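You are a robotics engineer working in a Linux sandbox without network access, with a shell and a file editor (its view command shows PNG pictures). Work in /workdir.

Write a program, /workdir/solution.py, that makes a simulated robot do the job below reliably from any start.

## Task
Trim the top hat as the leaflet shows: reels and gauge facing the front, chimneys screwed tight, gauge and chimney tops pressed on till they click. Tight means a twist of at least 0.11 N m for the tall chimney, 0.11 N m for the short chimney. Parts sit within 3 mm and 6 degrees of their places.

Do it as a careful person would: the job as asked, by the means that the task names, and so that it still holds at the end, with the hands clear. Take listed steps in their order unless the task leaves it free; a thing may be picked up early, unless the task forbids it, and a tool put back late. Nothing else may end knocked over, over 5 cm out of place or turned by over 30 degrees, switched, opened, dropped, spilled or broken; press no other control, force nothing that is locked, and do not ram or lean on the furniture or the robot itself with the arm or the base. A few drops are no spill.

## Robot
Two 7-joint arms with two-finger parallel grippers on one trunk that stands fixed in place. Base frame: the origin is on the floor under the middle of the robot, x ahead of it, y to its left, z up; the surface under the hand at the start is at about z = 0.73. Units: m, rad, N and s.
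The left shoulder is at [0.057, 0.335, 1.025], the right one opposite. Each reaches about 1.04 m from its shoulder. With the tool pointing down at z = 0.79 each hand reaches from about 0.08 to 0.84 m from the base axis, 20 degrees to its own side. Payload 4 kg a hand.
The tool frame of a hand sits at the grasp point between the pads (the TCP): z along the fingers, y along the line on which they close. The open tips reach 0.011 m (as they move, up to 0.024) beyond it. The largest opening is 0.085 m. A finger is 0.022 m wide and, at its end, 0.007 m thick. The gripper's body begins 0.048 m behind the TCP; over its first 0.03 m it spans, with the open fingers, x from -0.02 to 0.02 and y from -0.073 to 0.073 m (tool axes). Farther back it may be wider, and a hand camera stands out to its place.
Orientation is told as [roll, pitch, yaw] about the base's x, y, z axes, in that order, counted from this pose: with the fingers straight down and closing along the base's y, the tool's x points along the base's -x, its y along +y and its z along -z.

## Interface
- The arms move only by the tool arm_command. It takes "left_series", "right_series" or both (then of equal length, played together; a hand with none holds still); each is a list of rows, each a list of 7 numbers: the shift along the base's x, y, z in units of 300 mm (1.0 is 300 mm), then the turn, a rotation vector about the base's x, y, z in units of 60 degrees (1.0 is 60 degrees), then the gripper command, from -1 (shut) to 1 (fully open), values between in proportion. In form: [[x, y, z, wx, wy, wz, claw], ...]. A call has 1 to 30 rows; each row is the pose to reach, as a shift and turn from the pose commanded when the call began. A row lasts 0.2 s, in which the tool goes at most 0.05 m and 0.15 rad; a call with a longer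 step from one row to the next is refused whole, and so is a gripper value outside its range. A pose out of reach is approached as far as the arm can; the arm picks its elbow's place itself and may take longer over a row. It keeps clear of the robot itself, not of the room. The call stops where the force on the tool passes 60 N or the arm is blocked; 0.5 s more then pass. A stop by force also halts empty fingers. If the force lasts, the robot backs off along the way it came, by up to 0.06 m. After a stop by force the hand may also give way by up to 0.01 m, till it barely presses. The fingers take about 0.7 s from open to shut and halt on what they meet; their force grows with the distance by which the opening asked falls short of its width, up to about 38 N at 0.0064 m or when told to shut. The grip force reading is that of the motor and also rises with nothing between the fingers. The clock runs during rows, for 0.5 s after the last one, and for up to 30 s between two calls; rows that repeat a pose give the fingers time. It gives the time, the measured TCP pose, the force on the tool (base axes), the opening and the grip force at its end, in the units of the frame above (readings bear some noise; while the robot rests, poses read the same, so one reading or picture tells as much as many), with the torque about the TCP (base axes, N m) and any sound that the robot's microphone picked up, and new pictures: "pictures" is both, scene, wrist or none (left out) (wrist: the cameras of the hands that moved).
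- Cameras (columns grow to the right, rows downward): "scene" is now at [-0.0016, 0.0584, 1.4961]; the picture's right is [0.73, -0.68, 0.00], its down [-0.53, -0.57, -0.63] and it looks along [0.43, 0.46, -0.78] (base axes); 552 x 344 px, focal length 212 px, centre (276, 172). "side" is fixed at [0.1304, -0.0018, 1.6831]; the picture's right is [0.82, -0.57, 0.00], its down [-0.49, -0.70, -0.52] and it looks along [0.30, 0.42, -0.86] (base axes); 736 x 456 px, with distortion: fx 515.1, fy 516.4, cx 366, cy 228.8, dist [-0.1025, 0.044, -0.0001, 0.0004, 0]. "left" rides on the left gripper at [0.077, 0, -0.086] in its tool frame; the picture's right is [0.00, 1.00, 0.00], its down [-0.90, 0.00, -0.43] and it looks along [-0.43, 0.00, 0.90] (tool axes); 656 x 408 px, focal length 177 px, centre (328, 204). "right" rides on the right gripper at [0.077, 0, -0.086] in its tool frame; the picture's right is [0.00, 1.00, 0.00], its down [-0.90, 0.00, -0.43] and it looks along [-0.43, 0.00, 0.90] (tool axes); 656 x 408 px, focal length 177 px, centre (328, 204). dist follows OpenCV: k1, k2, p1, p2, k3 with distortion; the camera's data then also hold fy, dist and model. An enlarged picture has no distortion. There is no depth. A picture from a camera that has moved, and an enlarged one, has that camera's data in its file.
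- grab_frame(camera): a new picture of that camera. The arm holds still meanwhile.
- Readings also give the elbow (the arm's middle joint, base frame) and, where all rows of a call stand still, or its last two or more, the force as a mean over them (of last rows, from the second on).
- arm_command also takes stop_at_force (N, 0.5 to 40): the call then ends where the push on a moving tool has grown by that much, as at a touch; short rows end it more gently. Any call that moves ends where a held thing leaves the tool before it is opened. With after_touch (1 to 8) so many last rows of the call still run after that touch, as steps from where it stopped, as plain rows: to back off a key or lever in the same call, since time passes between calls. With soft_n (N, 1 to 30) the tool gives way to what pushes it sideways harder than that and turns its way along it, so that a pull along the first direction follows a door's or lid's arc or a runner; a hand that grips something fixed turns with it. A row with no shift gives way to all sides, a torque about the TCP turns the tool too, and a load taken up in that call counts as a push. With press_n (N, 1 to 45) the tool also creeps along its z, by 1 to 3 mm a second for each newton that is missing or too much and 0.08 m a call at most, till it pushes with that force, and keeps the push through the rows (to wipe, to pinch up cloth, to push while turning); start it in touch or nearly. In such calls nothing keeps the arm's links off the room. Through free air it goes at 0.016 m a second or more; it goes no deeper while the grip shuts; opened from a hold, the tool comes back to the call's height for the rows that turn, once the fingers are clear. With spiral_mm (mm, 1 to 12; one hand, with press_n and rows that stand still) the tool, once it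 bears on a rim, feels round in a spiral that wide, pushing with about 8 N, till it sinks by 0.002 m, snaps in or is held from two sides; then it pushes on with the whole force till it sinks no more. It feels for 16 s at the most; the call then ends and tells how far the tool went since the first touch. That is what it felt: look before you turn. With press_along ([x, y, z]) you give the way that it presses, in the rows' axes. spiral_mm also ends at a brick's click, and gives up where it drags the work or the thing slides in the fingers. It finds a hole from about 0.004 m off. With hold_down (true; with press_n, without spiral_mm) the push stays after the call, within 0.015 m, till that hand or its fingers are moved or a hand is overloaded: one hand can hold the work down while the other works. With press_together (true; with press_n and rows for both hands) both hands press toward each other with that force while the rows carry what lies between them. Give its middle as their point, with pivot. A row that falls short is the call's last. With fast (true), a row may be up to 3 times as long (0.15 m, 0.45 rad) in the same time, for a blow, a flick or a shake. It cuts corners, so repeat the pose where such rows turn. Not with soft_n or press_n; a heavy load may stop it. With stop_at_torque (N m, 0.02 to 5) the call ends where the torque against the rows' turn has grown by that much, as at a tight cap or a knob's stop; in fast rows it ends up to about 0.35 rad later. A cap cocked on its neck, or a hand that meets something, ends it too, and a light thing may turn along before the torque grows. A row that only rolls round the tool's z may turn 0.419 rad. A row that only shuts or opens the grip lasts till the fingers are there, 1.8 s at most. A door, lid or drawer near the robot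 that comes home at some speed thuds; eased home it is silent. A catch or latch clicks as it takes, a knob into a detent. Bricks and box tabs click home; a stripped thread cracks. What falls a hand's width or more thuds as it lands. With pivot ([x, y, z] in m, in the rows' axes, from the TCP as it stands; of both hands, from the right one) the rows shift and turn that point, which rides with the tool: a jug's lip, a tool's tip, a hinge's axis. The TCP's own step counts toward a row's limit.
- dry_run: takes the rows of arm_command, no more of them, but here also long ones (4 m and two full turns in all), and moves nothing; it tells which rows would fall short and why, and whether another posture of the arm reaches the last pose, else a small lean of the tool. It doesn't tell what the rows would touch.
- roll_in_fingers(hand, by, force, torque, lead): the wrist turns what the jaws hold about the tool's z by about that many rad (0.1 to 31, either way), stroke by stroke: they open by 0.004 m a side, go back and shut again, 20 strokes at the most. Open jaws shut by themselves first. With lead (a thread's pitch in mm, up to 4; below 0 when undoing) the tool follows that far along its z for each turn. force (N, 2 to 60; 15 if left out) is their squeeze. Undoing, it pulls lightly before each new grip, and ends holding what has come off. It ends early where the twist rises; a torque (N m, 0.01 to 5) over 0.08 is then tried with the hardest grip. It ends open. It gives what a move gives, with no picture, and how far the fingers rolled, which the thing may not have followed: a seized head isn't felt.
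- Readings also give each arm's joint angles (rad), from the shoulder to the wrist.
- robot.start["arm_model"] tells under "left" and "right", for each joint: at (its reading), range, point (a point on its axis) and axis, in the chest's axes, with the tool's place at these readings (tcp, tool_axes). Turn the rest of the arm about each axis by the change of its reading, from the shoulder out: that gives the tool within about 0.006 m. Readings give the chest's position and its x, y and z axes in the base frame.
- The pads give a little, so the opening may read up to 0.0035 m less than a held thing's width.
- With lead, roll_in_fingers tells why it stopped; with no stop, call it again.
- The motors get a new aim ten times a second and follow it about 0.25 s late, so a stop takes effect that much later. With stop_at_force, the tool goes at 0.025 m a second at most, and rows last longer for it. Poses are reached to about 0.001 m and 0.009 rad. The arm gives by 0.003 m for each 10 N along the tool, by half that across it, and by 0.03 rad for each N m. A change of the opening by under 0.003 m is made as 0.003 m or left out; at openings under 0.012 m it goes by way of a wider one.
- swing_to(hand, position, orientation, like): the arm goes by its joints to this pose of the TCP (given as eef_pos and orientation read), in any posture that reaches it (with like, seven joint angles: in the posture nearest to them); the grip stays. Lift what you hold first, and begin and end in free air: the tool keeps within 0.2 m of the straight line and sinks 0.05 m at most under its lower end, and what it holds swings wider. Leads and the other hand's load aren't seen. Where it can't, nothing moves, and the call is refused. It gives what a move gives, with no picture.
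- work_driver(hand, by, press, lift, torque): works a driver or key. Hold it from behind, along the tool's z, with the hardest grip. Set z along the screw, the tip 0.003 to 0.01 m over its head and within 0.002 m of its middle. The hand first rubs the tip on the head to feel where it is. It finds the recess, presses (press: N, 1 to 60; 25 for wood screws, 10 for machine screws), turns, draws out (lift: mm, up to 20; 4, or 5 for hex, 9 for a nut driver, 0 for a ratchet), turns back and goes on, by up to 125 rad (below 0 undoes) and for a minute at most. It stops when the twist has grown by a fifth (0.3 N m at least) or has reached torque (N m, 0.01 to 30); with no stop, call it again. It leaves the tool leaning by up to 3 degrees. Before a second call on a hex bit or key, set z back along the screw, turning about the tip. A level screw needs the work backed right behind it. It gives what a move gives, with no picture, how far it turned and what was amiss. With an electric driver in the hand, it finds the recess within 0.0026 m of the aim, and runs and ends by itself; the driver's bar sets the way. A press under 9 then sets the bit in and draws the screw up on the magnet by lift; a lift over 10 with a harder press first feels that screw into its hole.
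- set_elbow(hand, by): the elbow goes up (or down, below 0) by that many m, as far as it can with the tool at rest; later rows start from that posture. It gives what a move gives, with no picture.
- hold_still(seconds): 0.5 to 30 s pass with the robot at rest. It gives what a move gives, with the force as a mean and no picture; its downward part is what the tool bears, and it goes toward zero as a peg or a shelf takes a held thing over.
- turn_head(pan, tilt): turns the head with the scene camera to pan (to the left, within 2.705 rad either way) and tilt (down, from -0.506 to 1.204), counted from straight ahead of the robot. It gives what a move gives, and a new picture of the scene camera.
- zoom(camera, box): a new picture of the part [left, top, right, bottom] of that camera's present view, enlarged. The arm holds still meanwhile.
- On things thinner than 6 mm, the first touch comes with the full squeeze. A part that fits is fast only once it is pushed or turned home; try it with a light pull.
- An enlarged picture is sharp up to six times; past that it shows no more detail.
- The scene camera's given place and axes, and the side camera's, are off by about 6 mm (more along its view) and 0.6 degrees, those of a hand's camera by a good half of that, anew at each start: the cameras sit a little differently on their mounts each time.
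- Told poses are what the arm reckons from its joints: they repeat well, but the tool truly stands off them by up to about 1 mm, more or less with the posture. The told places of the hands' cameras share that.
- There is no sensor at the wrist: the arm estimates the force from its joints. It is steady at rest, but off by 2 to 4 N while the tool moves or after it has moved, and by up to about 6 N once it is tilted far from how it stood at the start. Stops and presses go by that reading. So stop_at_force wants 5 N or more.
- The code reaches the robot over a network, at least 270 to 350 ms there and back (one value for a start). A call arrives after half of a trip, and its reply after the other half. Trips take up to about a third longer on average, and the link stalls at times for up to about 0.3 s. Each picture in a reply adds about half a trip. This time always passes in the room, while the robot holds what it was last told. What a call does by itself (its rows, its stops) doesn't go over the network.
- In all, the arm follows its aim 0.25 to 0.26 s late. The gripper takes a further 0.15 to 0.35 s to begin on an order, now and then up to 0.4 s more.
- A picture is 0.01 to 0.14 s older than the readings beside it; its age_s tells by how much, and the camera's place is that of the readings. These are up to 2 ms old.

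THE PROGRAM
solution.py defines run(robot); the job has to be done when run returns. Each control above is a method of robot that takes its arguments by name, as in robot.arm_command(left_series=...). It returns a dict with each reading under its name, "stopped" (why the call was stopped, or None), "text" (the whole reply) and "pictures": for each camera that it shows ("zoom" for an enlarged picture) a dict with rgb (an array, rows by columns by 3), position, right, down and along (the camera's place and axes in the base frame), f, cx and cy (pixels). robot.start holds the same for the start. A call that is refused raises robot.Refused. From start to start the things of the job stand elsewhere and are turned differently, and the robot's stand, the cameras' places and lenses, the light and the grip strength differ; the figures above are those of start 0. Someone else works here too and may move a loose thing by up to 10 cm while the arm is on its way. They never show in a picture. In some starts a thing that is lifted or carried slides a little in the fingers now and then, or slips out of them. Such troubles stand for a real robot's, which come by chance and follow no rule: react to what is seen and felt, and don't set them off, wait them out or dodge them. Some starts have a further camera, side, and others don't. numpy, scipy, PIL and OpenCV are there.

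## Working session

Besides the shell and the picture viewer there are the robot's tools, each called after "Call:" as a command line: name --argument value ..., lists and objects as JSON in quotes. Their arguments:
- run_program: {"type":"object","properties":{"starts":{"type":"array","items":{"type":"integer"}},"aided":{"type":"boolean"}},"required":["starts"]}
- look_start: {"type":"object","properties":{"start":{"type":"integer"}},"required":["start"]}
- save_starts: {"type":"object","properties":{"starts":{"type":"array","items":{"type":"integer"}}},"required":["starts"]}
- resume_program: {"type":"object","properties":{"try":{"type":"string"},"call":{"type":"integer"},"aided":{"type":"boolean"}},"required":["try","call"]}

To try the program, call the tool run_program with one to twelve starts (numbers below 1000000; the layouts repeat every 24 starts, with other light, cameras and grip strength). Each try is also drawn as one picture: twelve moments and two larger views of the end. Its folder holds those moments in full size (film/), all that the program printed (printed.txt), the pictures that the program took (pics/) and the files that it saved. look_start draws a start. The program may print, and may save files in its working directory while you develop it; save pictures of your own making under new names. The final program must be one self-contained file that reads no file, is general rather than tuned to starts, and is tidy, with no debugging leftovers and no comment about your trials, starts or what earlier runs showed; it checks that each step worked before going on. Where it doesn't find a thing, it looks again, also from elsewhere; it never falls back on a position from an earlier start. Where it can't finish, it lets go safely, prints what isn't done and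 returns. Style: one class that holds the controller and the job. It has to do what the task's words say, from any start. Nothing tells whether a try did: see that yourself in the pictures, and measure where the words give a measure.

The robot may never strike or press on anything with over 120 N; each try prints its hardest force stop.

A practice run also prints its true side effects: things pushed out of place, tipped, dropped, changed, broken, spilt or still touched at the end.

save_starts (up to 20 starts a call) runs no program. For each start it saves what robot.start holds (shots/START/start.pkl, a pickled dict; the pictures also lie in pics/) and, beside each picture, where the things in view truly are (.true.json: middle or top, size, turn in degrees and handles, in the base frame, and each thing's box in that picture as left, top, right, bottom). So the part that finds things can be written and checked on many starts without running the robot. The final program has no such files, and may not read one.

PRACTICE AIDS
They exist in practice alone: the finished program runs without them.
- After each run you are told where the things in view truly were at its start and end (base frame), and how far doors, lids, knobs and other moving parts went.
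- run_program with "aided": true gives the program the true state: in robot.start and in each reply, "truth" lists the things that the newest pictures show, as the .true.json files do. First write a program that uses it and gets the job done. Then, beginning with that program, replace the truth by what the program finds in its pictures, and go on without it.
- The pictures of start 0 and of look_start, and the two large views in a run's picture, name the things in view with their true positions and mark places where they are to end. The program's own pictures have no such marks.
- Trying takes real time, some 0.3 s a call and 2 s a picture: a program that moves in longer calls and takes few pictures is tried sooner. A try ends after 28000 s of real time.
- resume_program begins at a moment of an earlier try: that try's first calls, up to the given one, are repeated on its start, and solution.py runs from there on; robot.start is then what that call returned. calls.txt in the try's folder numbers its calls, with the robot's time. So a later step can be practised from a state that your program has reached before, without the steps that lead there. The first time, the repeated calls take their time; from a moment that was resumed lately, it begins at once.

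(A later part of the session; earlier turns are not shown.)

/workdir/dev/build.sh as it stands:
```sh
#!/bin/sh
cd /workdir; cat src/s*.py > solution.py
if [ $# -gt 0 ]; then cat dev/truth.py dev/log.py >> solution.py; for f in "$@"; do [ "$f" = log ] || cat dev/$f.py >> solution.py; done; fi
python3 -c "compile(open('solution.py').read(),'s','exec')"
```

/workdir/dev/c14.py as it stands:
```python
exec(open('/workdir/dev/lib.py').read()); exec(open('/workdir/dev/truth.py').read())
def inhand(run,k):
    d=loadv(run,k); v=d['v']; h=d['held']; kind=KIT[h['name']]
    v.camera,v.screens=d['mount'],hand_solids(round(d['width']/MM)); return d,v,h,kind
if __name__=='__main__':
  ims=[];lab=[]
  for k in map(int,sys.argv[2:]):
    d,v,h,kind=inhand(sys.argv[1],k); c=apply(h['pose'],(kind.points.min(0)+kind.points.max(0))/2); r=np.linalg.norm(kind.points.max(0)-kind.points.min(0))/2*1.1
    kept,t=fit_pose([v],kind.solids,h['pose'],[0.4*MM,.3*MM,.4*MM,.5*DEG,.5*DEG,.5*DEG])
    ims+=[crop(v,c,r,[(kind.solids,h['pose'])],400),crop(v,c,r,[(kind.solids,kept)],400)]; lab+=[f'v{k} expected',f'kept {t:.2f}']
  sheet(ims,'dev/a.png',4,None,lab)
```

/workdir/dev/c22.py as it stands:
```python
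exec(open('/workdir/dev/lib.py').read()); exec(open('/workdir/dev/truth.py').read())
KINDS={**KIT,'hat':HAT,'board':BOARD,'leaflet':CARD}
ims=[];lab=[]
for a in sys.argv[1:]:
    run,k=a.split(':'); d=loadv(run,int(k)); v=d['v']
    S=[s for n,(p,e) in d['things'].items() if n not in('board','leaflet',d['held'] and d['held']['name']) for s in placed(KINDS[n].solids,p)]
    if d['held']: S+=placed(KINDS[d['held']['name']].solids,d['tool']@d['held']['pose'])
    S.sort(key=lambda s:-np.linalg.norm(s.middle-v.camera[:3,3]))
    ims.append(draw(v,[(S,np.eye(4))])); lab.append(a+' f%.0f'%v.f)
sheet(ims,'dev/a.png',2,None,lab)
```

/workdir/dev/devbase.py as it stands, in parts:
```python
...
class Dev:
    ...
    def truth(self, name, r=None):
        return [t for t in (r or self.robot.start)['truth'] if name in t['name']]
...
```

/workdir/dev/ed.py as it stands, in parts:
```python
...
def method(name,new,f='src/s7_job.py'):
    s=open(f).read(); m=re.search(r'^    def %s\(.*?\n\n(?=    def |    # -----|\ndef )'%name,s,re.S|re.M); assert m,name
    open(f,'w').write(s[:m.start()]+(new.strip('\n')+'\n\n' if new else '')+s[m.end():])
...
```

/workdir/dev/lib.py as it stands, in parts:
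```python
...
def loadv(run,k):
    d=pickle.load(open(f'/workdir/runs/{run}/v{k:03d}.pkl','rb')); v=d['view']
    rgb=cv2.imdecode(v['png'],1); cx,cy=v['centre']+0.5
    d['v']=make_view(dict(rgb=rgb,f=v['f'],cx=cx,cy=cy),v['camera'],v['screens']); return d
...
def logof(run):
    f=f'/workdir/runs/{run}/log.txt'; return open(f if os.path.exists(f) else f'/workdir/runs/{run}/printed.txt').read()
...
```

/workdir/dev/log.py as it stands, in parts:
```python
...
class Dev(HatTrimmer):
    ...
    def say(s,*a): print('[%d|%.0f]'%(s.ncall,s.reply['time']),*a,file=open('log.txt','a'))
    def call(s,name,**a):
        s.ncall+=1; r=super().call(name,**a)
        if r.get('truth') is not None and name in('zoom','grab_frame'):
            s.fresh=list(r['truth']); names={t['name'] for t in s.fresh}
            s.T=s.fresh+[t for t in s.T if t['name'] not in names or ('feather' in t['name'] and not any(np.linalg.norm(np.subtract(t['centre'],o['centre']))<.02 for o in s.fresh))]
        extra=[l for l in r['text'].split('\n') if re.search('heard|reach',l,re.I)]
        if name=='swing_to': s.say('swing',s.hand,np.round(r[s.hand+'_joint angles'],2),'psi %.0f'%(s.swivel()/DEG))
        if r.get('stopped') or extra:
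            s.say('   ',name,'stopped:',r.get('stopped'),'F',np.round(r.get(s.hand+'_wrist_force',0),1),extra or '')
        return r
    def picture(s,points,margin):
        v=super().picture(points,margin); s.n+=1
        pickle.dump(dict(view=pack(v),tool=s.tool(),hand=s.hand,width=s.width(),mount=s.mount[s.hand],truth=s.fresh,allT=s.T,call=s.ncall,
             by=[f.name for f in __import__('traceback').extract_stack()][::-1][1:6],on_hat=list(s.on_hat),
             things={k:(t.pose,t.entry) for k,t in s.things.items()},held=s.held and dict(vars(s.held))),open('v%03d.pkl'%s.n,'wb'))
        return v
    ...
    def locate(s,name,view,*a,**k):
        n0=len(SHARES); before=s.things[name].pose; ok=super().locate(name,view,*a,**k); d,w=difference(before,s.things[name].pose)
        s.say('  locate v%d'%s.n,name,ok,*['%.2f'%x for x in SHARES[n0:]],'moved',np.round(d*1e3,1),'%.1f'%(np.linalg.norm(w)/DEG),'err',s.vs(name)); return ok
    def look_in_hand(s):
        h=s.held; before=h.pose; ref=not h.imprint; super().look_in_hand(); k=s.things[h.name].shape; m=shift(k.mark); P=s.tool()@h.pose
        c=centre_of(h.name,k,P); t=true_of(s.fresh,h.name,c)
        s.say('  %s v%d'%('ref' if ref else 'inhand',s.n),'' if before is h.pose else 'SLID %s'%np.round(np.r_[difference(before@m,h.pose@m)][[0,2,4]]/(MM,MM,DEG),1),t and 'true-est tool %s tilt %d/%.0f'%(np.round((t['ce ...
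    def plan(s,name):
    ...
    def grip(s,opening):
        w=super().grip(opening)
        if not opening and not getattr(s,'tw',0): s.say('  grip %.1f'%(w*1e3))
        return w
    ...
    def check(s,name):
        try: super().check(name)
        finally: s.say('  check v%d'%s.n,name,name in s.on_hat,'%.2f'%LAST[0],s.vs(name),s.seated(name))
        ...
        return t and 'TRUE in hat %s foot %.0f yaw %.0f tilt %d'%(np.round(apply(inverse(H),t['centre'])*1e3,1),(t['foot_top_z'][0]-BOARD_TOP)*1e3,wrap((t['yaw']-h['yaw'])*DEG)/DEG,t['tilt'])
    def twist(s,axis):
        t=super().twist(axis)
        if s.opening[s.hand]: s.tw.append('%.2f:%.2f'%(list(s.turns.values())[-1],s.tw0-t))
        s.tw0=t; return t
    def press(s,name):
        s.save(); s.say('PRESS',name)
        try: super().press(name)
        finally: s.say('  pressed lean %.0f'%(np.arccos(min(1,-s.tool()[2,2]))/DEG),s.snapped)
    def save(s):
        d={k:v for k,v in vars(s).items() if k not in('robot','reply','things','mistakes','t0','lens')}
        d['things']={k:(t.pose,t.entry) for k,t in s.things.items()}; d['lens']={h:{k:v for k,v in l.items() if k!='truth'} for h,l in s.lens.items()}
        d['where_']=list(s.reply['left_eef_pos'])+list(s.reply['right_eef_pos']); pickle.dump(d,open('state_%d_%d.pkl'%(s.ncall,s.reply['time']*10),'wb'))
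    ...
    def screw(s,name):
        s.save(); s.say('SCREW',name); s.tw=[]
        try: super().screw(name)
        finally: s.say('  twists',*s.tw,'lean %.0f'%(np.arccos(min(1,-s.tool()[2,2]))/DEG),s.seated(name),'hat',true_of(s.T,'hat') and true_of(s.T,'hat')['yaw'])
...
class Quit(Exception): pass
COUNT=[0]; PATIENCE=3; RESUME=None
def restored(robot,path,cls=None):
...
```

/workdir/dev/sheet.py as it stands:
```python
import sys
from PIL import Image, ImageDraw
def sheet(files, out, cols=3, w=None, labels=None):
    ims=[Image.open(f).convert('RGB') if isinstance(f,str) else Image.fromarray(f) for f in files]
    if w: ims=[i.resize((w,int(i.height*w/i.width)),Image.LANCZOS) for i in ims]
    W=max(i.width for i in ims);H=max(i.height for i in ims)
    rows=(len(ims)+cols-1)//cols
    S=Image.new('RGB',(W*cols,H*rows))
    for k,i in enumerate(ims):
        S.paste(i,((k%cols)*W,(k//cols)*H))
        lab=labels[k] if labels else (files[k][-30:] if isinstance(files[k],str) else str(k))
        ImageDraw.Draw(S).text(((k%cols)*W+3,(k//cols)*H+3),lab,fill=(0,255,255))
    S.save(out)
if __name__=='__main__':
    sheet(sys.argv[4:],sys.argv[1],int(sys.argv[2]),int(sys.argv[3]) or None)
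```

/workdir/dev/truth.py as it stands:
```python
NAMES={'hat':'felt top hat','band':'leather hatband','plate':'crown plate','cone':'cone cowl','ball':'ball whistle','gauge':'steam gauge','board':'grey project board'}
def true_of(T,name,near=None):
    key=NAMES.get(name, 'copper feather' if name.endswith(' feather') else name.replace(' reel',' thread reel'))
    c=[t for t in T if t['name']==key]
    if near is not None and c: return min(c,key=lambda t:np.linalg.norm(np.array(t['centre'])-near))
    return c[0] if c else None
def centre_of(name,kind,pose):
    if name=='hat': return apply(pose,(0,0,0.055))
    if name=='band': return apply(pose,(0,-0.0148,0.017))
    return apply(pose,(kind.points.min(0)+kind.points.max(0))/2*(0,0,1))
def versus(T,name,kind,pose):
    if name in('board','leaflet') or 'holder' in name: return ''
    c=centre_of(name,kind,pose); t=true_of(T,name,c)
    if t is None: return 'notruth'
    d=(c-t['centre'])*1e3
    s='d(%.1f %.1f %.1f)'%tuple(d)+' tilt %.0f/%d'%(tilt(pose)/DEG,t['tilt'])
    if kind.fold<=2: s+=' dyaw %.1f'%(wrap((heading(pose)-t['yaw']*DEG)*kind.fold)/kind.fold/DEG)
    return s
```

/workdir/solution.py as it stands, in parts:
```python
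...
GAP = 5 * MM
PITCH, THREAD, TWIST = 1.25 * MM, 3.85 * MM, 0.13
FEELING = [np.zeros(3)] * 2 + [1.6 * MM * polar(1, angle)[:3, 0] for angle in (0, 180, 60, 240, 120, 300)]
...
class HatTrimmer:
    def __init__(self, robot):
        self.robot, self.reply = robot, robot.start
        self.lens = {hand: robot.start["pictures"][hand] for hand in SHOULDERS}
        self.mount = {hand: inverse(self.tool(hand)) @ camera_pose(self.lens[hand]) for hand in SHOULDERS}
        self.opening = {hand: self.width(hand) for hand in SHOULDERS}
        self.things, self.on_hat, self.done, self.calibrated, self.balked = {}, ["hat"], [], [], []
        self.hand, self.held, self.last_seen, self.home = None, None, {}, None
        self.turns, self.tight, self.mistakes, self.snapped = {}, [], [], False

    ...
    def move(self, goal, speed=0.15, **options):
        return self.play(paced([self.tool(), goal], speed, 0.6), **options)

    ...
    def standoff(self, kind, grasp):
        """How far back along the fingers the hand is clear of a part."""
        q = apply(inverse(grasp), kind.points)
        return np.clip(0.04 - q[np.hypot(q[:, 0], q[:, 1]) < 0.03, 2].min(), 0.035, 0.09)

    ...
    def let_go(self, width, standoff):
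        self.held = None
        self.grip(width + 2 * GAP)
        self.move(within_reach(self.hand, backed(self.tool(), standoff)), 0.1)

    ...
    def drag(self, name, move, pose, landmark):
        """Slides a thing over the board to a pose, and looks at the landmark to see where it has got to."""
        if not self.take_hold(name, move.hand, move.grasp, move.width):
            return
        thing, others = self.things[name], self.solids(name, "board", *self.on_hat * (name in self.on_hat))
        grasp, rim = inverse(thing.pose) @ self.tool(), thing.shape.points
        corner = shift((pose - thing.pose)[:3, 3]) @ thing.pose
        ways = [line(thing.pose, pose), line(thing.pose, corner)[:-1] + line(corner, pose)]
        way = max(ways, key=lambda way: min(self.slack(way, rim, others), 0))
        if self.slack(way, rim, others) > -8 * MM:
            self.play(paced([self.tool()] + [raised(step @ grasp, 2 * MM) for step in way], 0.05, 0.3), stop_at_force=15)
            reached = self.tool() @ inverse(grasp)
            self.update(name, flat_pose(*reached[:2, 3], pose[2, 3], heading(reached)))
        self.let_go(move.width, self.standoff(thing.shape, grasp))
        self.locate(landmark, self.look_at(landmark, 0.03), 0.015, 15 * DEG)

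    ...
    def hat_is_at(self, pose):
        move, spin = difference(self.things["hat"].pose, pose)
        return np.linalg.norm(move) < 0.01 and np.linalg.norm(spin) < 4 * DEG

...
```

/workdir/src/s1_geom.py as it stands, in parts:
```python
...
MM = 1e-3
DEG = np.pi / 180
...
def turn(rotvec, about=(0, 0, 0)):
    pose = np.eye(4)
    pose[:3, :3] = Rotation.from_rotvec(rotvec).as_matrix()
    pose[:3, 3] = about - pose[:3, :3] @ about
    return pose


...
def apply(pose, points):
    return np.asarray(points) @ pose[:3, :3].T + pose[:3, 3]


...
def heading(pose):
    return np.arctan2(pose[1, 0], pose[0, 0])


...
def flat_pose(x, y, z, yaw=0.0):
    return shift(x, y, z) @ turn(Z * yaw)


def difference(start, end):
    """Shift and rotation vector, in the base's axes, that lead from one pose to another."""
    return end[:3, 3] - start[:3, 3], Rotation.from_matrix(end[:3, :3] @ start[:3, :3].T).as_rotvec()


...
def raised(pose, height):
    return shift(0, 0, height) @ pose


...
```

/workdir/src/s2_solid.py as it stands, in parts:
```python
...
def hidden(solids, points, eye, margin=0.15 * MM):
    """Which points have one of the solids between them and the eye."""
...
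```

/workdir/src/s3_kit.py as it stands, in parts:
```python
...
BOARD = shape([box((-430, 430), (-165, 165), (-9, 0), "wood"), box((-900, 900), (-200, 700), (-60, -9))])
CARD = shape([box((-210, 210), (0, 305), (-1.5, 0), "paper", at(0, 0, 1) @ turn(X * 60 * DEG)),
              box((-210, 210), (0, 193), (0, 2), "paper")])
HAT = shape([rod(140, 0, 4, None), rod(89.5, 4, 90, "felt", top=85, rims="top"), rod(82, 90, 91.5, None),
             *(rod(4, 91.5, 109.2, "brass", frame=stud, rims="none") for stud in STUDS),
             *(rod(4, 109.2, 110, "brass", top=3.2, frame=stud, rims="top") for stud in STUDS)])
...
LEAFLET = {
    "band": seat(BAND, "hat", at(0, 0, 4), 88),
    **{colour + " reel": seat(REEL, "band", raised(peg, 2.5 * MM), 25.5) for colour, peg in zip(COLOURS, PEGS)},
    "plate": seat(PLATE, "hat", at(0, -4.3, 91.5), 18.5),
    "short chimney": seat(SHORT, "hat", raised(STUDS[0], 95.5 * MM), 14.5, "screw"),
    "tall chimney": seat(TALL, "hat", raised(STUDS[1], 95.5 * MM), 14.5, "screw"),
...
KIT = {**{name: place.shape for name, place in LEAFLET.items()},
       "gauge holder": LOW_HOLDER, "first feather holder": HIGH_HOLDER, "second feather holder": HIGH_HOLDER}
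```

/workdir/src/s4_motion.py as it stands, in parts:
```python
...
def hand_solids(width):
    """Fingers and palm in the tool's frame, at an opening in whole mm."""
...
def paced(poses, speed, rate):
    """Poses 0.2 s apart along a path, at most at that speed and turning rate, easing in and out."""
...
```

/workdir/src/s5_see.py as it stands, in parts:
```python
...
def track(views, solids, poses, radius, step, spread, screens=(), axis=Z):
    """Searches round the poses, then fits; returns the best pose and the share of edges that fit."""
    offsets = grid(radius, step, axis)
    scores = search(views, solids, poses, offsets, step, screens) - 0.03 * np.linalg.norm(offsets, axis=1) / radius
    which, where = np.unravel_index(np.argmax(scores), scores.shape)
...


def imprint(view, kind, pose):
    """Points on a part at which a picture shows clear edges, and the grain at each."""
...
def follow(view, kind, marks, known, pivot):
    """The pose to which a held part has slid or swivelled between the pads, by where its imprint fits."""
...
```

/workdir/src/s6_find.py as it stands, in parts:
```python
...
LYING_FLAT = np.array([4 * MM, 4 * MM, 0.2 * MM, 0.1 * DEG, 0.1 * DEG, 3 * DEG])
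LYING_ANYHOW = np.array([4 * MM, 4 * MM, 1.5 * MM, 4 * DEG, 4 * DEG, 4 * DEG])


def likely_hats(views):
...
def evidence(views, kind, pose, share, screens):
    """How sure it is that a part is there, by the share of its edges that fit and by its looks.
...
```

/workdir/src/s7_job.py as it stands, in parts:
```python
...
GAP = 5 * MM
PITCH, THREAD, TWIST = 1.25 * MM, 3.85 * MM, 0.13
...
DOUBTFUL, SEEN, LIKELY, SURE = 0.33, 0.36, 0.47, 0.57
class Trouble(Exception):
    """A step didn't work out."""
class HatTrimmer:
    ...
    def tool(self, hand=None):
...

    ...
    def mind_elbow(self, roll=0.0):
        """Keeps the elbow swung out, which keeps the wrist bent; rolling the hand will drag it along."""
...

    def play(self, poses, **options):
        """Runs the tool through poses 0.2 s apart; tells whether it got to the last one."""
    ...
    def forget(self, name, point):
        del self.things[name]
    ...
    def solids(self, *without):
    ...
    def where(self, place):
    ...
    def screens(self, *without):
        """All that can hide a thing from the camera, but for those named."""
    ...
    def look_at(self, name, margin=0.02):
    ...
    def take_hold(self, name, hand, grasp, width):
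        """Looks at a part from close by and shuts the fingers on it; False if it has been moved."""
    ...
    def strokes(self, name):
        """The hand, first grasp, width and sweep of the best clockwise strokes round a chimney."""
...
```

```bash
cd /workdir; cat > dev/c26.py <<'EOF'
exec(open('/workdir/dev/lib.py').read()); exec(open('/workdir/dev/truth.py').read())
import re
KINDS={**KIT,'hat':HAT,'board':BOARD,'leaflet':CARD}
def rebuild(d):
    s=object.__new__(HatTrimmer); s.things={k:Record(shape=KINDS[k],pose=p,entry=e) for k,(p,e) in d['things'].items()}
    s.on_hat=list(d['on_hat']); s.held=d['held'] and Record(**d['held']); s.hand=d['hand']; s.tool=lambda hand=None:d['tool']; return s
if __name__=='__main__':
  for run in sorted(glob.glob('/workdir/runs/'+sys.argv[1])):
    run=os.path.basename(run)
    for k,name in re.findall(r'check v(\d+) ([a-z ]+) (?:True|False)',logof(run)):
        d=loadv(run,int(k)); v=d['v']
        if 'on_hat' not in d: continue
        s=rebuild(d); place=LEAFLET[name]; kind=place.shape
        s.locate(place.carrier,v,0.006,3*DEG); target=s.where(place); sc=s.screens(name)
        if place.joint=='screw': target=raised(target,THREAD)
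        out=[]
        SP=np.array([1.5*MM,1.5*MM,0.5*MM,1.5*DEG,1.5*DEG,3*DEG])
        for h in (0,4,8,12):
            pose,share=track([v],kind.solids,[raised(target,h*MM)],0.004,1.5*MM,SP,sc)
            out.append('%.2f (%.1f %.1f)'%(max(share,evidence([v],kind,pose,share,sc)),np.hypot(*(pose-target)[:2,3])*1e3,(pose-target)[2,3]*1e3))
        t=true_of(d['truth'],name,target[:3,3])
        print(run[:3],run[9:],k,name[:7].ljust(7),*out,t and np.round((t['centre']-centre_of(name,kind,target))*1e3,1))
EOF
export OMP_NUM_THREADS=1; (python3 dev/c26.py '032_start*' > /tmp/a.txt 2>&1 &  python3 dev/c26.py '027_start*' > /tmp/b.txt 2>&1; wait); cat /tmp/a.txt /tmp/b.txt
```

```text
032 0 24 band    0.73 (0.7 -0.0) 0.66 (0.4 3.9) 0.45 (1.0 8.0) 0.32 (1.4 12.0) [0.2 0.8 0. ]
032 0 29 red ree 0.78 (0.4 0.1) 0.78 (0.3 3.9) 0.74 (0.8 8.0) 0.68 (1.3 12.0) [ 0.  -0.5  0.5]
032 0 34 yellow  0.78 (0.5 0.1) 0.78 (0.6 3.9) 0.74 (1.1 8.0) 0.66 (1.5 12.0) [ 0.4 -0.8  0.5]
032 0 39 green r 0.71 (1.9 -0.0) 0.68 (2.5 4.0) 0.54 (4.7 7.9) 0.21 (1.5 12.0) [-0.4  2.3  0.5]
032 0 44 blue re 0.80 (0.6 0.1) 0.83 (1.8 3.9) 0.69 (3.8 7.9) 0.24 (1.4 12.0) [-0.4  0.3  0.5]
032 0 49 purple  0.73 (0.5 0.2) 0.78 (1.6 3.9) 0.65 (2.9 7.9) 0.56 (4.4 11.9) [ 0.1 -0.2  0.5]
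032 0 54 plate   0.80 (1.5 0.3) 0.64 (1.3 3.8) 0.57 (1.2 8.0) 0.48 (1.2 12.0) [0.4 1.  0. ]
032 0 59 short c 0.65 (2.0 -0.0) 0.56 (3.5 4.0) 0.45 (4.6 8.0) 0.35 (5.6 11.9) [ 1.8 -0.9 -0.3]
032 1 30 band    0.70 (1.0 0.0) 0.64 (0.8 3.9) 0.49 (1.0 7.9) 0.40 (1.4 11.9) [-0.8 -1.2 -0. ]
032 1 35 red ree 0.72 (0.8 0.1) 0.78 (1.4 3.9) 0.70 (1.7 8.0) 0.62 (1.9 12.0) [ 0.4 -1.4  0.5]
032 1 40 yellow  0.76 (0.6 0.1) 0.74 (0.5 3.9) 0.66 (0.7 8.0) 0.60 (0.9 12.0) [ 0.3 -0.1  0.5]
032 1 45 green r 0.75 (1.6 0.0) 0.78 (1.4 4.0) 0.58 (3.4 7.9) 0.28 (0.3 12.0) [-0.7  0.6  0.5]
032 1 53 blue re 0.77 (0.5 0.0) 0.76 (3.3 3.9) 0.26 (0.2 8.0) 0.26 (0.5 12.0) [2.  1.4 0.5]
032 1 62 purple  0.72 (0.3 0.1) 0.80 (1.8 3.9) 0.68 (3.1 7.9) 0.56 (4.0 11.9) [-0.2 -1.5  0.5]
032 1 67 plate   0.76 (0.4 0.5) 0.56 (1.6 3.7) 0.46 (2.3 8.0) 0.35 (1.8 12.0) [-0.  -0.8 -0. ]
032 1 72 short c 0.73 (0.6 0.0) 0.64 (1.2 4.0) 0.51 (2.8 8.0) 0.41 (4.1 11.9) [ 2.6 -1.6 -0.4]
032 1 79 tall ch 0.56 (0.5 0.0) 0.46 (0.4 4.0) 0.45 (1.6 8.0) 0.40 (3.4 12.0) [-0.5 -0.2 -0.4]
032 2 29 band    0.74 (0.8 0.1) 0.67 (0.9 3.9) 0.51 (0.9 7.9) 0.39 (0.9 11.9) [ 0.  -2.3  0. ]
032 2 38 red ree 0.75 (1.4 -0.0) 0.73 (3.4 3.9) 0.27 (3.6 8.0) 0.11 (2.3 12.0) [-1.7 -2.7  0.5]
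032 2 43 yellow  0.73 (0.2 0.0) 0.71 (2.3 3.9) 0.39 (3.7 8.0) 0.18 (2.5 12.0) [ 0.1 -1.7  0.5]
032 2 48 green r 0.79 (0.3 0.0) 0.78 (2.9 3.9) 0.26 (0.3 8.0) 0.15 (1.5 12.0) [ 1.7 -2.3  0.5]
032 2 53 blue re 0.79 (1.8 0.1) 0.85 (0.6 3.9) 0.71 (3.5 8.0) 0.25 (0.4 12.0) [ 0.2 -1.   0.5]
032 2 58 purple  0.75 (1.8 0.0) 0.77 (1.0 3.9) 0.64 (3.6 7.9) 0.20 (0.1 12.0) [ 0.6 -0.3  0.5]
032 2 63 plate   0.89 (1.1 0.1) 0.53 (1.9 3.9) 0.43 (3.2 7.9) 0.42 (2.7 11.9) [ 1.1 -1.3  0. ]
032 2 70 short c 0.60 (1.3 0.0) 0.64 (1.5 4.0) 0.69 (1.6 8.0) 0.66 (1.8 12.0) [ 0.8 -0.8 -0.3]
032 2 89 short c 0.59 (2.3 0.0) 0.65 (2.5 4.0) 0.71 (2.6 8.0) 0.68 (2.9 12.0) [ 1.5 -1.5 -0.3]
032 7 35 band    0.73 (0.7 -0.1) 0.59 (0.4 3.8) 0.39 (0.3 7.9) 0.30 (0.6 12.0) [ 0.7  0.2 -0.1]
032 7 40 red ree 0.82 (1.1 0.1) 0.77 (0.9 3.9) 0.72 (1.1 8.0) 0.63 (1.4 12.0) [ 0.7 -0.9  0.4]
032 7 45 yellow  0.81 (1.5 0.1) 0.81 (1.0 3.9) 0.73 (1.1 8.0) 0.64 (1.3 12.0) [ 0.9 -1.5  0.4]
032 7 50 green r 0.77 (1.2 0.1) 0.81 (0.9 3.9) 0.68 (1.2 8.0) 0.59 (1.5 12.0) [ 1.1 -1.2  0.4]
032 7 58 blue re 0.78 (2.0 0.1) 0.85 (0.5 3.9) 0.66 (2.5 7.9) 0.32 (3.3 12.0) [-0.9 -0.1  0.4]
032 7 63 purple  0.68 (1.9 0.1) 0.81 (1.4 4.0) 0.73 (2.5 8.0) 0.62 (3.6 11.9) [ 1.1 -0.8  0.4]
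027 0 26 band    0.68 (1.1 0.0) 0.58 (1.3 3.9) 0.41 (1.5 8.0) 0.33 (1.3 12.0) [0.  0.3 0. ]
027 0 31 red ree 0.79 (0.4 0.1) 0.82 (0.5 3.9) 0.74 (0.7 8.0) 0.67 (1.3 12.0) [ 0.5 -0.3  0.5]
027 0 36 yellow  0.80 (0.2 0.1) 0.80 (0.4 3.9) 0.73 (0.9 8.0) 0.67 (1.3 12.0) [ 0.5 -0.9  0.5]
027 2 29 band    0.73 (0.8 0.1) 0.67 (1.0 3.9) 0.51 (0.9 7.9) 0.40 (0.8 12.0) [ 0.2 -1.7  0. ]
027 2 34 band    0.71 (1.4 0.1) 0.64 (1.4 3.9) 0.49 (1.4 7.9) 0.39 (1.3 12.0) [ 0.9 -3.   0. ]
027 2 39 band    0.71 (1.4 0.0) 0.64 (1.5 3.9) 0.48 (1.5 7.9) 0.37 (1.5 12.0) [ 0.3 -2.8  0. ]
027 6 32 band    0.74 (0.5 -0.1) 0.64 (0.4 3.9) 0.51 (0.6 7.9) 0.40 (0.6 12.0) [-0.6 -0.4 -0.1]
027 6 37 red ree 0.79 (1.9 0.0) 0.81 (0.7 3.9) 0.63 (2.8 7.9) 0.47 (4.8 11.9) [ 0.1 -0.3  0.4]
027 6 46 yellow  0.78 (1.0 0.1) 0.77 (0.5 3.9) 0.72 (0.8 8.0) 0.65 (1.2 12.0) [ 0.3 -0.6  0.4]
027 7 26 band    0.75 (0.7 0.0) 0.65 (0.5 3.9) 0.43 (0.4 7.9) 0.28 (1.2 12.0) [ 0.3 -0.6 -0.1]
027 7 31 red ree 0.81 (1.6 0.1) 0.77 (0.6 3.9) 0.70 (0.8 8.0) 0.62 (1.0 12.0) [ 0.1 -0.4  0.4]
027 7 36 yellow  0.81 (1.5 0.0) 0.81 (1.2 4.0) 0.72 (1.3 8.0) 0.64 (1.6 12.0) [ 0.8 -1.   0.4]
027 7 41 green r 0.80 (1.5 0.1) 0.78 (0.8 3.9) 0.68 (1.2 8.0) 0.57 (1.3 12.0) [ 0.1 -1.5  0.4]
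027 7 49 blue re 0.82 (0.4 0.1) 0.82 (2.4 3.9) 0.54 (3.9 7.9) 0.24 (1.1 12.0) [ 0.7 -0.7  0.4]
027 7 54 purple  0.71 (0.6 0.1) 0.81 (1.8 3.9) 0.71 (3.3 8.0) 0.55 (4.2 11.9) [ 0.6 -1.   0.4]
027 7 59 plate   0.84 (1.6 0.7) 0.69 (1.7 3.5) 0.51 (2.7 7.9) 0.49 (3.5 11.9) [-0.1  0.8 -0.1]
027 7 64 short c 0.72 (0.7 -0.0) 0.62 (0.8 4.0) 0.51 (1.9 8.0) 0.44 (3.0 12.0) [ 0.4  0.2 -0.5]
027 7 77 tall ch 0.76 (0.4 0.0) 0.67 (0.9 4.0) 0.58 (2.1 8.0) 0.52 (3.1 11.9) [ 0.  -0.4 -0.5]
027 7 101 cone    0.94 (1.3 -0.1) 0.60 (1.5 3.9) 0.51 (1.9 8.0) 0.42 (2.2 12.0) [ 2.2 -0.8 -1.1]
```

```bash
cd /workdir; export OMP_NUM_THREADS=1; python3 dev/c22.py 032_start7:65 032_start7:66 032_start2:70 032_start7:63; cat dev/c23.py | head -30
```

```text
exec(open('/workdir/dev/c14.py').read().split("if __name__")[0])
import re
def pairs(pat):
    for f in sorted(glob.glob('runs/%s/log.txt'%pat)):
        for m in re.finditer(r'(ref|inhand) v(\d+) ',open(f).read()):
            if m[1]=='ref': ref=int(m[2])
            else: yield f.split('/')[1],ref,int(m[2])
if __name__=='__main__':
  SP=[3*MM,.4*MM,3*MM,1*DEG,5*DEG,1*DEG]
  for run,a,b in pairs('027*'):
    d,v,h,kind=inhand(run,a); d2,v2,_,_=inhand(run,b)
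    c=h['pose']@shift(kind.mark); S=placed(kind.solids,shift(-kind.mark))
    r,s1=fit_pose([v],S,c,SP,reaches=(4,2.5,1.5,1.5)); q,s2=fit_pose([v2],S,r,SP,reaches=(4,2.5,1.5,1.5))
    f=lambda p,q:np.round(np.r_[difference(p,q)][[0,2,4]]/(MM,MM,DEG),1)
    print(run[4:],b,h['name'][:6],'bias',f(c,r),'%.2f'%s1,'diff',f(r,q),'%.2f'%s2)
```

View /workdir/dev/a.png

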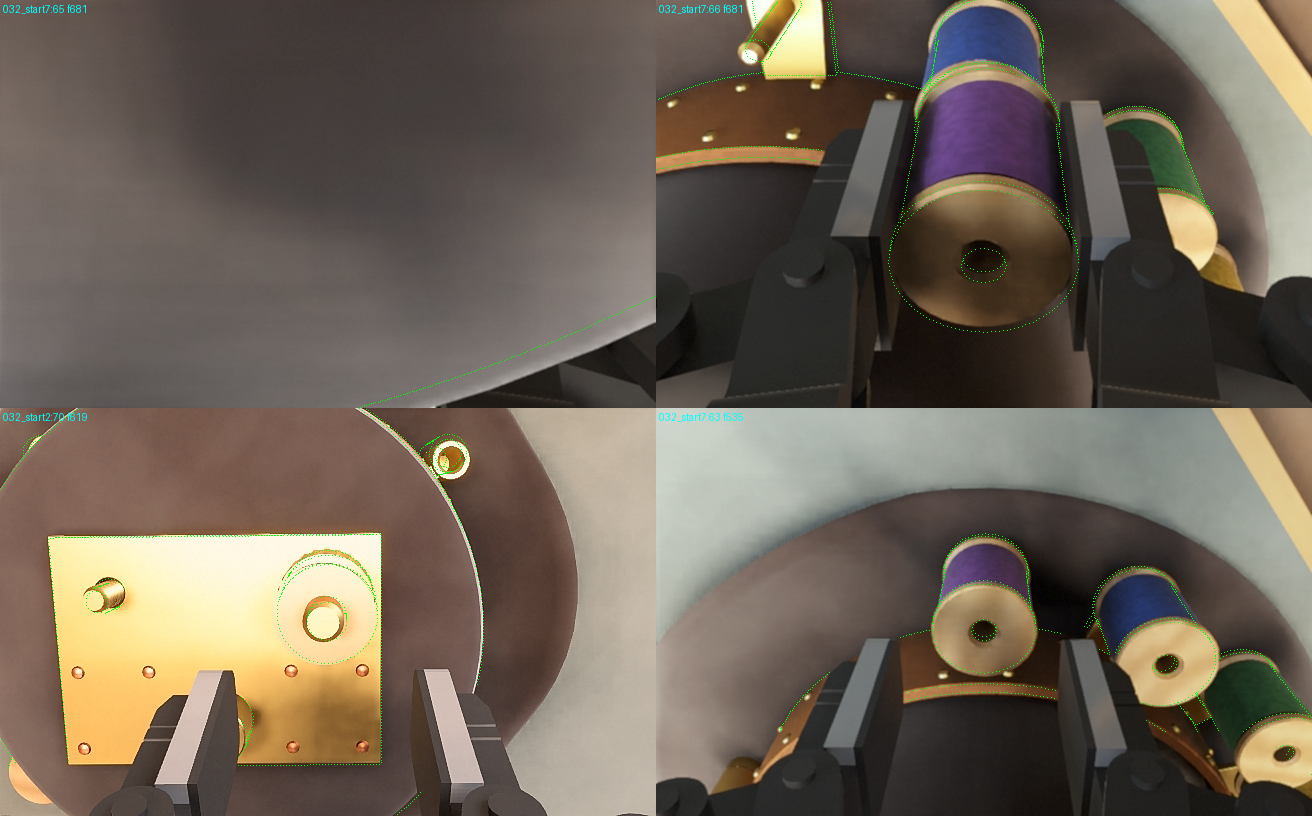

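```bash
cd /workdir; rm -rf src_bak32; cp -r src src_bak32; cat dev/ed.py; cat > /tmp/e.py <<'EOF'
exec(open('/workdir/dev/ed.py').read())
method('look_in_hand','''    def look_in_hand(self):
        """Sees whether the held part has moved in the fingers since the first clear look at it."""
        held, kind, mount = self.held, self.things[self.held.name].shape, self.mount[self.hand]
        points = apply(self.tool() @ held.pose, kind.points)
        if hidden(self.solids(held.name, "board"), points, (self.tool() @ mount)[:3, 3]).mean() > 0.3:
            return
        view = self.picture(points, 0.012)
        view.camera, view.screens = mount, hand_solids(round(self.width() / MM))
        if held.imprint:
            held.pose = follow(view, kind, held.imprint, held.pose, 12 * MM * Z)
        else:
            held.imprint = imprint(view, kind, held.pose)
''')
method('check','''    def check(self, name):
        """Looks whether a part that was let go sits at its place; if so it now belongs to the hat."""
        place, thing = LEAFLET[name], self.things[name]
        view, kind, screens = self.look_at(name, 0.04), thing.shape, self.screens(name)
        self.locate(place.carrier, view, 0.006, 3 * DEG)
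        target = raised(self.where(place), THREAD * (place.joint == "screw"))
        perches = [raised(target, height) for height in np.arange(place.entry, 8 * MM, -4 * MM)]
        fits = [track([view], kind.solids, poses, 0.006, 1.5 * MM, spread, screens)
                for poses, spread in (([target], SEATED), (perches, LYING_ANYHOW))]
        seated, perched = (max(share, evidence([view], kind, pose, share, screens)) for pose, share in fits)
        if max(seated, perched) < SEEN:
            self.forget(name, target[:3, 3])
            raise Trouble(f"the {name} isn't on the hat")
        thing.pose, thing.entry = fits[int(perched > seated + 0.2)][0], place.entry
        off, spin = difference(target, thing.pose)
        if np.linalg.norm(off) > 4.5 * MM or abs(spin[2]) * (kind.fold <= 2) > 4 * DEG:
            raise Trouble(f"the {name} doesn't sit right")
        thing.pose = flat_pose(*thing.pose[:2, 3], target[2, 3], heading(thing.pose)) if kind.fold == 1 else target
        self.on_hat.append(name)
''')
method('twist','''    def wind(self, name, grasp, first, last, sink=0.0):
        """Swings the tool clockwise round a chimney's axis from one angle to another, sinking as it goes."""
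        pose = self.things[name].pose
        path = [raised(turn(-Z * (first + (last - first) * share), pose[:3, 3]) @ pose @ grasp, -sink * share)
                for share in np.linspace(0, 1, int(abs(last - first) / 0.1) + 2)]
        self.play(paced([self.tool(), *path[1:]], 0.2, 0.66))

    def sink(self, name, angle):
        """Notes that a chimney has been turned down its thread by an angle."""
        thing = self.things[name]
        self.turns[name] = self.turns.get(name, 0) + angle / (2 * np.pi)
        thing.pose[2, 3] = self.where(LEAFLET[name])[2, 3] + max(THREAD - PITCH * self.turns[name], 0)
''')
method('screw','''    def screw(self, name):
        """Runs a chimney down in long strokes, rolls it on till the wrist meets the twist, and nips it up."""
        thing = self.things[name]
        hand, grasp, width, sweep = self.strokes(name)
        if not self.take_hold(name, hand, grasp, width):
            return
        while (left := 2 * np.pi * (FREE_TURNS - self.turns.get(name, 0))) > 0.01:
            angle = min(left, sweep)
            self.wind(name, grasp, 0, angle, PITCH * angle / (2 * np.pi))
            self.sink(name, angle)
            self.grip(width + 2 * GAP)
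            if angle < left:
                self.wind(name, grasp, angle, 0)
                self.mind_elbow(angle / 2)
                self.grip(0)
        ...
''')
EOF
```

```text
import re
def sub(a,b,f='src/s7_job.py'):
    s=open(f).read(); assert s.count(a)==1,(s.count(a),a); open(f,'w').write(s.replace(a,b))
def method(name,new,f='src/s7_job.py'):
    s=open(f).read(); m=re.search(r'^    def %s\(.*?\n\n(?=    def |    # -----|\ndef )'%name,s,re.S|re.M); assert m,name
    open(f,'w').write(s[:m.start()]+(new.strip('\n')+'\n\n' if new else '')+s[m.end():])
def func(name,new,f):
    s=open(f).read()+'\0'; m=re.search(r'^def %s\(.*?(\n\n\n|\n*\0)'%name,s,re.S|re.M); assert m,name
    open(f,'w').write((s[:m.start()]+(new.strip('\n')+'\n\n\n' if new else '')+s[m.end():]).rstrip('\0'))
```

```bash
cd /workdir; python3 - <<'EOF'
s=open('/tmp/e.py').read(); s=s[:s.index("method('twist'")]
exec(s)
method('twist','''    def wind(self, name, grasp, first, last, sink=0.0):
        """Swings the tool clockwise round a chimney from one angle to another, while the chimney sinks."""
        thing = self.things[name]
        path = [raised(thing.pose, -sink * share) @ turn(-Z * (first + (last - first) * share)) @ grasp
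                for share in np.linspace(0, 1, int(abs(last - first) / 0.1) + 2)]
        self.play(paced(path, 0.2, 0.66))
        thing.pose = raised(thing.pose, -sink)

    def roll_tight(self, tool, sweep):
        """Rolls a chimney on till the wrist meets the twist; the more the tool leans, the shorter the rolls."""
        roll = min(0.08 / max(np.hypot(*tool[:2, 2]), 0.13), sweep)
        for _ in range(int(8 / roll)):
            self.move(tool @ turn(-Z * roll / 2))
            reply = self.call("roll_in_fingers", hand=self.hand, by=float(roll), force=20, torque=TWIST, lead=PITCH / MM)
            if "twist" in str(reply["stopped"]):
                return True
        return False
''')
method('screw','''    def screw(self, name):
        """Runs a chimney nearly down in long strokes, rolls it tight and gives it a last nip."""
        thing, lead = self.things[name], PITCH / (2 * np.pi)
        hand, grasp, width, sweep = self.strokes(name)
        if not self.take_hold(name, hand, grasp, width):
            return
        while True:
            left = (thing.pose - self.where(LEAFLET[name]))[2, 3] / lead - np.pi / 2
            angle = np.clip(left, 0, sweep)
            self.wind(name, grasp, 0, angle, lead * angle)
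            self.grip(width + 2 * GAP)
            if left < sweep + 0.1:
                break
            self.wind(name, grasp, angle, 0)
            self.mind_elbow(angle / 2)
            self.grip(0)
        self.wind(name, grasp, angle, sweep / 2, lead * np.pi / 2 * (left > 0))
        if self.roll_tight(self.tool(), sweep):
            self.tight.append(name)
            self.move(thing.pose @ turn(-Z * (sweep - NIP) / 2) @ grasp)
            self.grip(0)
            self.wind(name, grasp, (sweep - NIP) / 2, (sweep + NIP) / 2, MM)
        self.let_go(width, self.standoff(thing.shape, grasp))
        thing.pose = self.where(LEAFLET[name])
        self.locate("plate", self.look_at("plate", 0.05), 0.008, 20 * DEG, thing.pose[:3, 3])
        if name not in self.tight:
            raise Trouble(f"the {name} doesn't get tight")
''')
sub("PITCH, THREAD, TWIST = 1.25 * MM, 3.85 * MM, 0.13","PITCH, THREAD, TWIST, NIP = 1.25 * MM, 3.85 * MM, 0.15, 30 * DEG")
sub("self.turns, self.tight, self.mistakes, self.snapped = {}, [], [], False","self.tight, self.mistakes, self.snapped = [], [], False")
sub("""            self.play(paced([self.tool()] + [raised(step @ grasp, 2 * MM) for step in way], 0.05, 0.3), stop_at_force=15)
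""","""            lifted = [raised(step @ grasp, (5 if name in self.on_hat else 2) * MM) for step in way]
            self.play(paced([self.tool(), *lifted, way[-1] @ grasp], 0.05, 0.3), stop_at_force=15)
""")
sub("return np.linalg.norm(move) < 0.01 and np.linalg.norm(spin) < 4 * DEG","return np.linalg.norm(move) < 0.012 and np.linalg.norm(spin) < 6 * DEG")
sub("""LYING_ANYHOW = np.array([4 * MM, 4 * MM, 1.5 * MM, 4 * DEG, 4 * DEG, 4 * DEG])
""","""LYING_ANYHOW = np.array([4 * MM, 4 * MM, 1.5 * MM, 4 * DEG, 4 * DEG, 4 * DEG])
SEATED = np.array([1.5 * MM, 1.5 * MM, 0.5 * MM, 1.5 * DEG, 1.5 * DEG, 3 * DEG])
""",'src/s6_find.py')
p='dev/log.py'; s=open(p).read()
a=s.index("    def twist(s"); b=s.index("    def press(s")
s=s[:a]+s[b:]
s=s.replace("s.save(); s.say('SCREW',name); s.tw=[]","s.save(); s.say('SCREW',name); s.tw=[0]")
s=s.replace("        if r.get('stopped') or extra:","        if name=='roll_in_fingers': s.tw.append('%.2f%s'%(r.get('fingers rolled',9),'!' if r['stopped'] else ''))\n        elif r.get('stopped') or extra:")
s=s.replace("s.say('  %s v%d'%('ref' if ref else 'inhand',s.n),","s.say('  %s v%d'%('BLIND' if n0==s.n else 'ref' if ref else 'inhand',s.n),").replace("h=s.held; before=h.pose;","n0=s.n; h=s.held; before=h.pose;")
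s=s.replace("PATIENCE=3","PATIENCE=5")
open(p,'w').write(s)
EOF
dev/build.sh log; grep -n "turns\|twist(" solution.py | head
```

```text
290:    fold: how many turns about its axis look alike; rests: (tilt, roll) of the ways it lies on a table;
584:    parameter is likely to be from zero. Returns the parameters and the share of edges that fit.
655:    """The pose turned about a point by up to `swing` either way, in turns that move the solids by a step."""
662:    """Searches round the poses, then fits; returns the best pose and the share of edges that fit."""
1213:        """Adds the missing things that the pictures show round the spots; returns the doubtful sightings."""
```

Call:
resume_program --try "032_start1" --call 374 --aided true

```text
start 1: the program ran to its end; ended at 1034 s after 128 calls; force stops 0; side effects: none; picture: runs/036_start1/film.png
truly, at the start (base frame, m): felt top hat middle [0.431, 0.545, 0.794], turned -90.0 degrees; leather hatband middle [0.437, 0.915, 0.756], turned -33.0 degrees; red thread reel middle [0.292, 0.268, 0.757], turned -25.0 degrees; yellow thread reel middle [0.306, 0.395, 0.757], turned -90.0 degrees; green thread reel middle [0.311, 0.215, 0.757], turned -90.0 degrees; blue thread reel middle [0.306, 0.335, 0.757], turned -90.0 degrees; purple thread reel middle [0.366, 0.24, 0.757], turned -90.0 degrees; copper feather middle [0.556, 0.291, 0.8], turned -90.0 degrees; copper feather middle [0.556, 0.231, 0.8], turned -90.0 degrees; crown plate middle [0.456, 0.34, 0.748], turned -4.0 degrees; tall chimney middle [0.491, 0.22, 0.773], turned -90.0 degrees; cone cowl middle [0.376, 0.151, 0.751], turned -67.0 degrees; short chimney middle [0.438, 0.213, 0.752], turned -130.0 degrees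; ball whistle middle [0.439, 0.148, 0.752], turned -165.0 degrees; steam gauge middle [0.551, 0.366, 0.769], turned -90.0 degrees; grey project board middle [0.431, 0.545, 0.746], turned -90.0 degrees
truly, at the end (base frame, m): felt top hat middle [0.436, 0.542, 0.793], turned -110.0 degrees; leather hatband middle [0.421, 0.548, 0.76], turned -110.0 degrees; red thread reel middle [0.4, 0.651, 0.764], turned 55.0 degrees; yellow thread reel middle [0.356, 0.625, 0.764], turned -28.0 degrees; green thread reel middle [0.328, 0.582, 0.764], turned -19.0 degrees; blue thread reel middle [0.322, 0.532, 0.764], turned 42.0 degrees; purple thread reel middle [0.338, 0.484, 0.764], turned -148.0 degrees; copper feather middle [0.556, 0.291, 0.8], turned -90.0 degrees; copper feather middle [0.556, 0.231, 0.8], turned -90.0 degrees; crown plate middle [0.433, 0.544, 0.839], turned -110.0 degrees; tall chimney middle [0.462, 0.569, 0.867], turned 169.0 degrees; cone cowl middle [0.462, 0.569, 0.903], turned 4.0 degrees; short chimney middle [0.439, 0.505, 0.856], turned 31.0 degrees; ball whistle middle [0.439, 0.505, 0.882], turned -111.0 degrees; steam gauge middle [0.412, 0.551, 0.864], turned -111.0 degrees; grey project board middle [0.43, 0.545, 0.746], turned -90.0 degrees
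resumed from /workdir/runs/032_start1/state_374_8211.pkl 821.4
FAILED the gauge doesn't click
real 502 s, sim 1033 s, pictures 113
```

Call:
resume_program --try "032_start2" --call 164 --aided true

```text
start 2: the program ran to its end; ended at 877 s after 254 calls; force stops 0; side effects: none; picture: runs/037_start2/film.png
truly, at the start (base frame, m): felt top hat middle [0.742, 0.106, 0.794], turned -135.0 degrees; leather hatband middle [0.957, 0.319, 0.756], turned -81.0 degrees; red thread reel middle [0.459, -0.006, 0.757], turned 82.0 degrees; yellow thread reel middle [0.548, 0.088, 0.757], turned -135.0 degrees; green thread reel middle [0.424, -0.043, 0.757], turned -135.0 degrees; blue thread reel middle [0.506, 0.046, 0.757], turned -135.0 degrees; purple thread reel middle [0.483, -0.076, 0.757], turned 142.0 degrees; copper feather middle [0.651, -0.163, 0.8], turned -135.0 degrees; copper feather middle [0.608, -0.205, 0.8], turned -135.0 degrees; crown plate middle [0.602, -0.072, 0.748], turned -135.0 degrees; tall chimney middle [0.555, -0.166, 0.773], turned -135.0 degrees; cone cowl middle [0.428, -0.121, 0.751], turned -159.0 degrees; short chimney middle [0.509, -0.12, 0.762], turned -135.0 degrees; ball whistle middle [0.444, 0.078, 0.743], turned -68.0 degrees; steam gauge middle [0.7, -0.106, 0.769], turned -135.0 degrees
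truly, at the end (base frame, m): felt top hat middle [0.745, 0.105, 0.794], turned -111.0 degrees; leather hatband middle [0.73, 0.11, 0.76], turned -112.0 degrees; red thread reel middle [0.712, 0.213, 0.764], turned 88.0 degrees; yellow thread reel middle [0.667, 0.189, 0.764], turned -122.0 degrees; green thread reel middle [0.638, 0.147, 0.764], turned -67.0 degrees; blue thread reel middle [0.63, 0.097, 0.764], turned -46.0 degrees; purple thread reel middle [0.645, 0.049, 0.764], turned -112.0 degrees; copper feather middle [0.65, -0.163, 0.8], turned -135.0 degrees; copper feather middle [0.608, -0.205, 0.8], turned -135.0 degrees; crown plate middle [0.742, 0.106, 0.84], turned -111.0 degrees; tall chimney middle [0.772, 0.13, 0.868], turned -97.0 degrees; cone cowl middle [0.772, 0.13, 0.904], turned -92.0 degrees; short chimney middle [0.748, 0.067, 0.857], turned -99.0 degrees; ball whistle middle [0.748, 0.067, 0.883], turned -44.0 degrees; steam gauge middle [0.721, 0.114, 0.865], turned -110.0 degrees; grey project board middle [0.742, 0.106, 0.746], turned -135.0 degrees
resumed from /workdir/runs/032_start2/state_164_3229.pkl 323.2
FAILED the gauge doesn't click
real 1757 s, sim 877 s, pictures 99
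```

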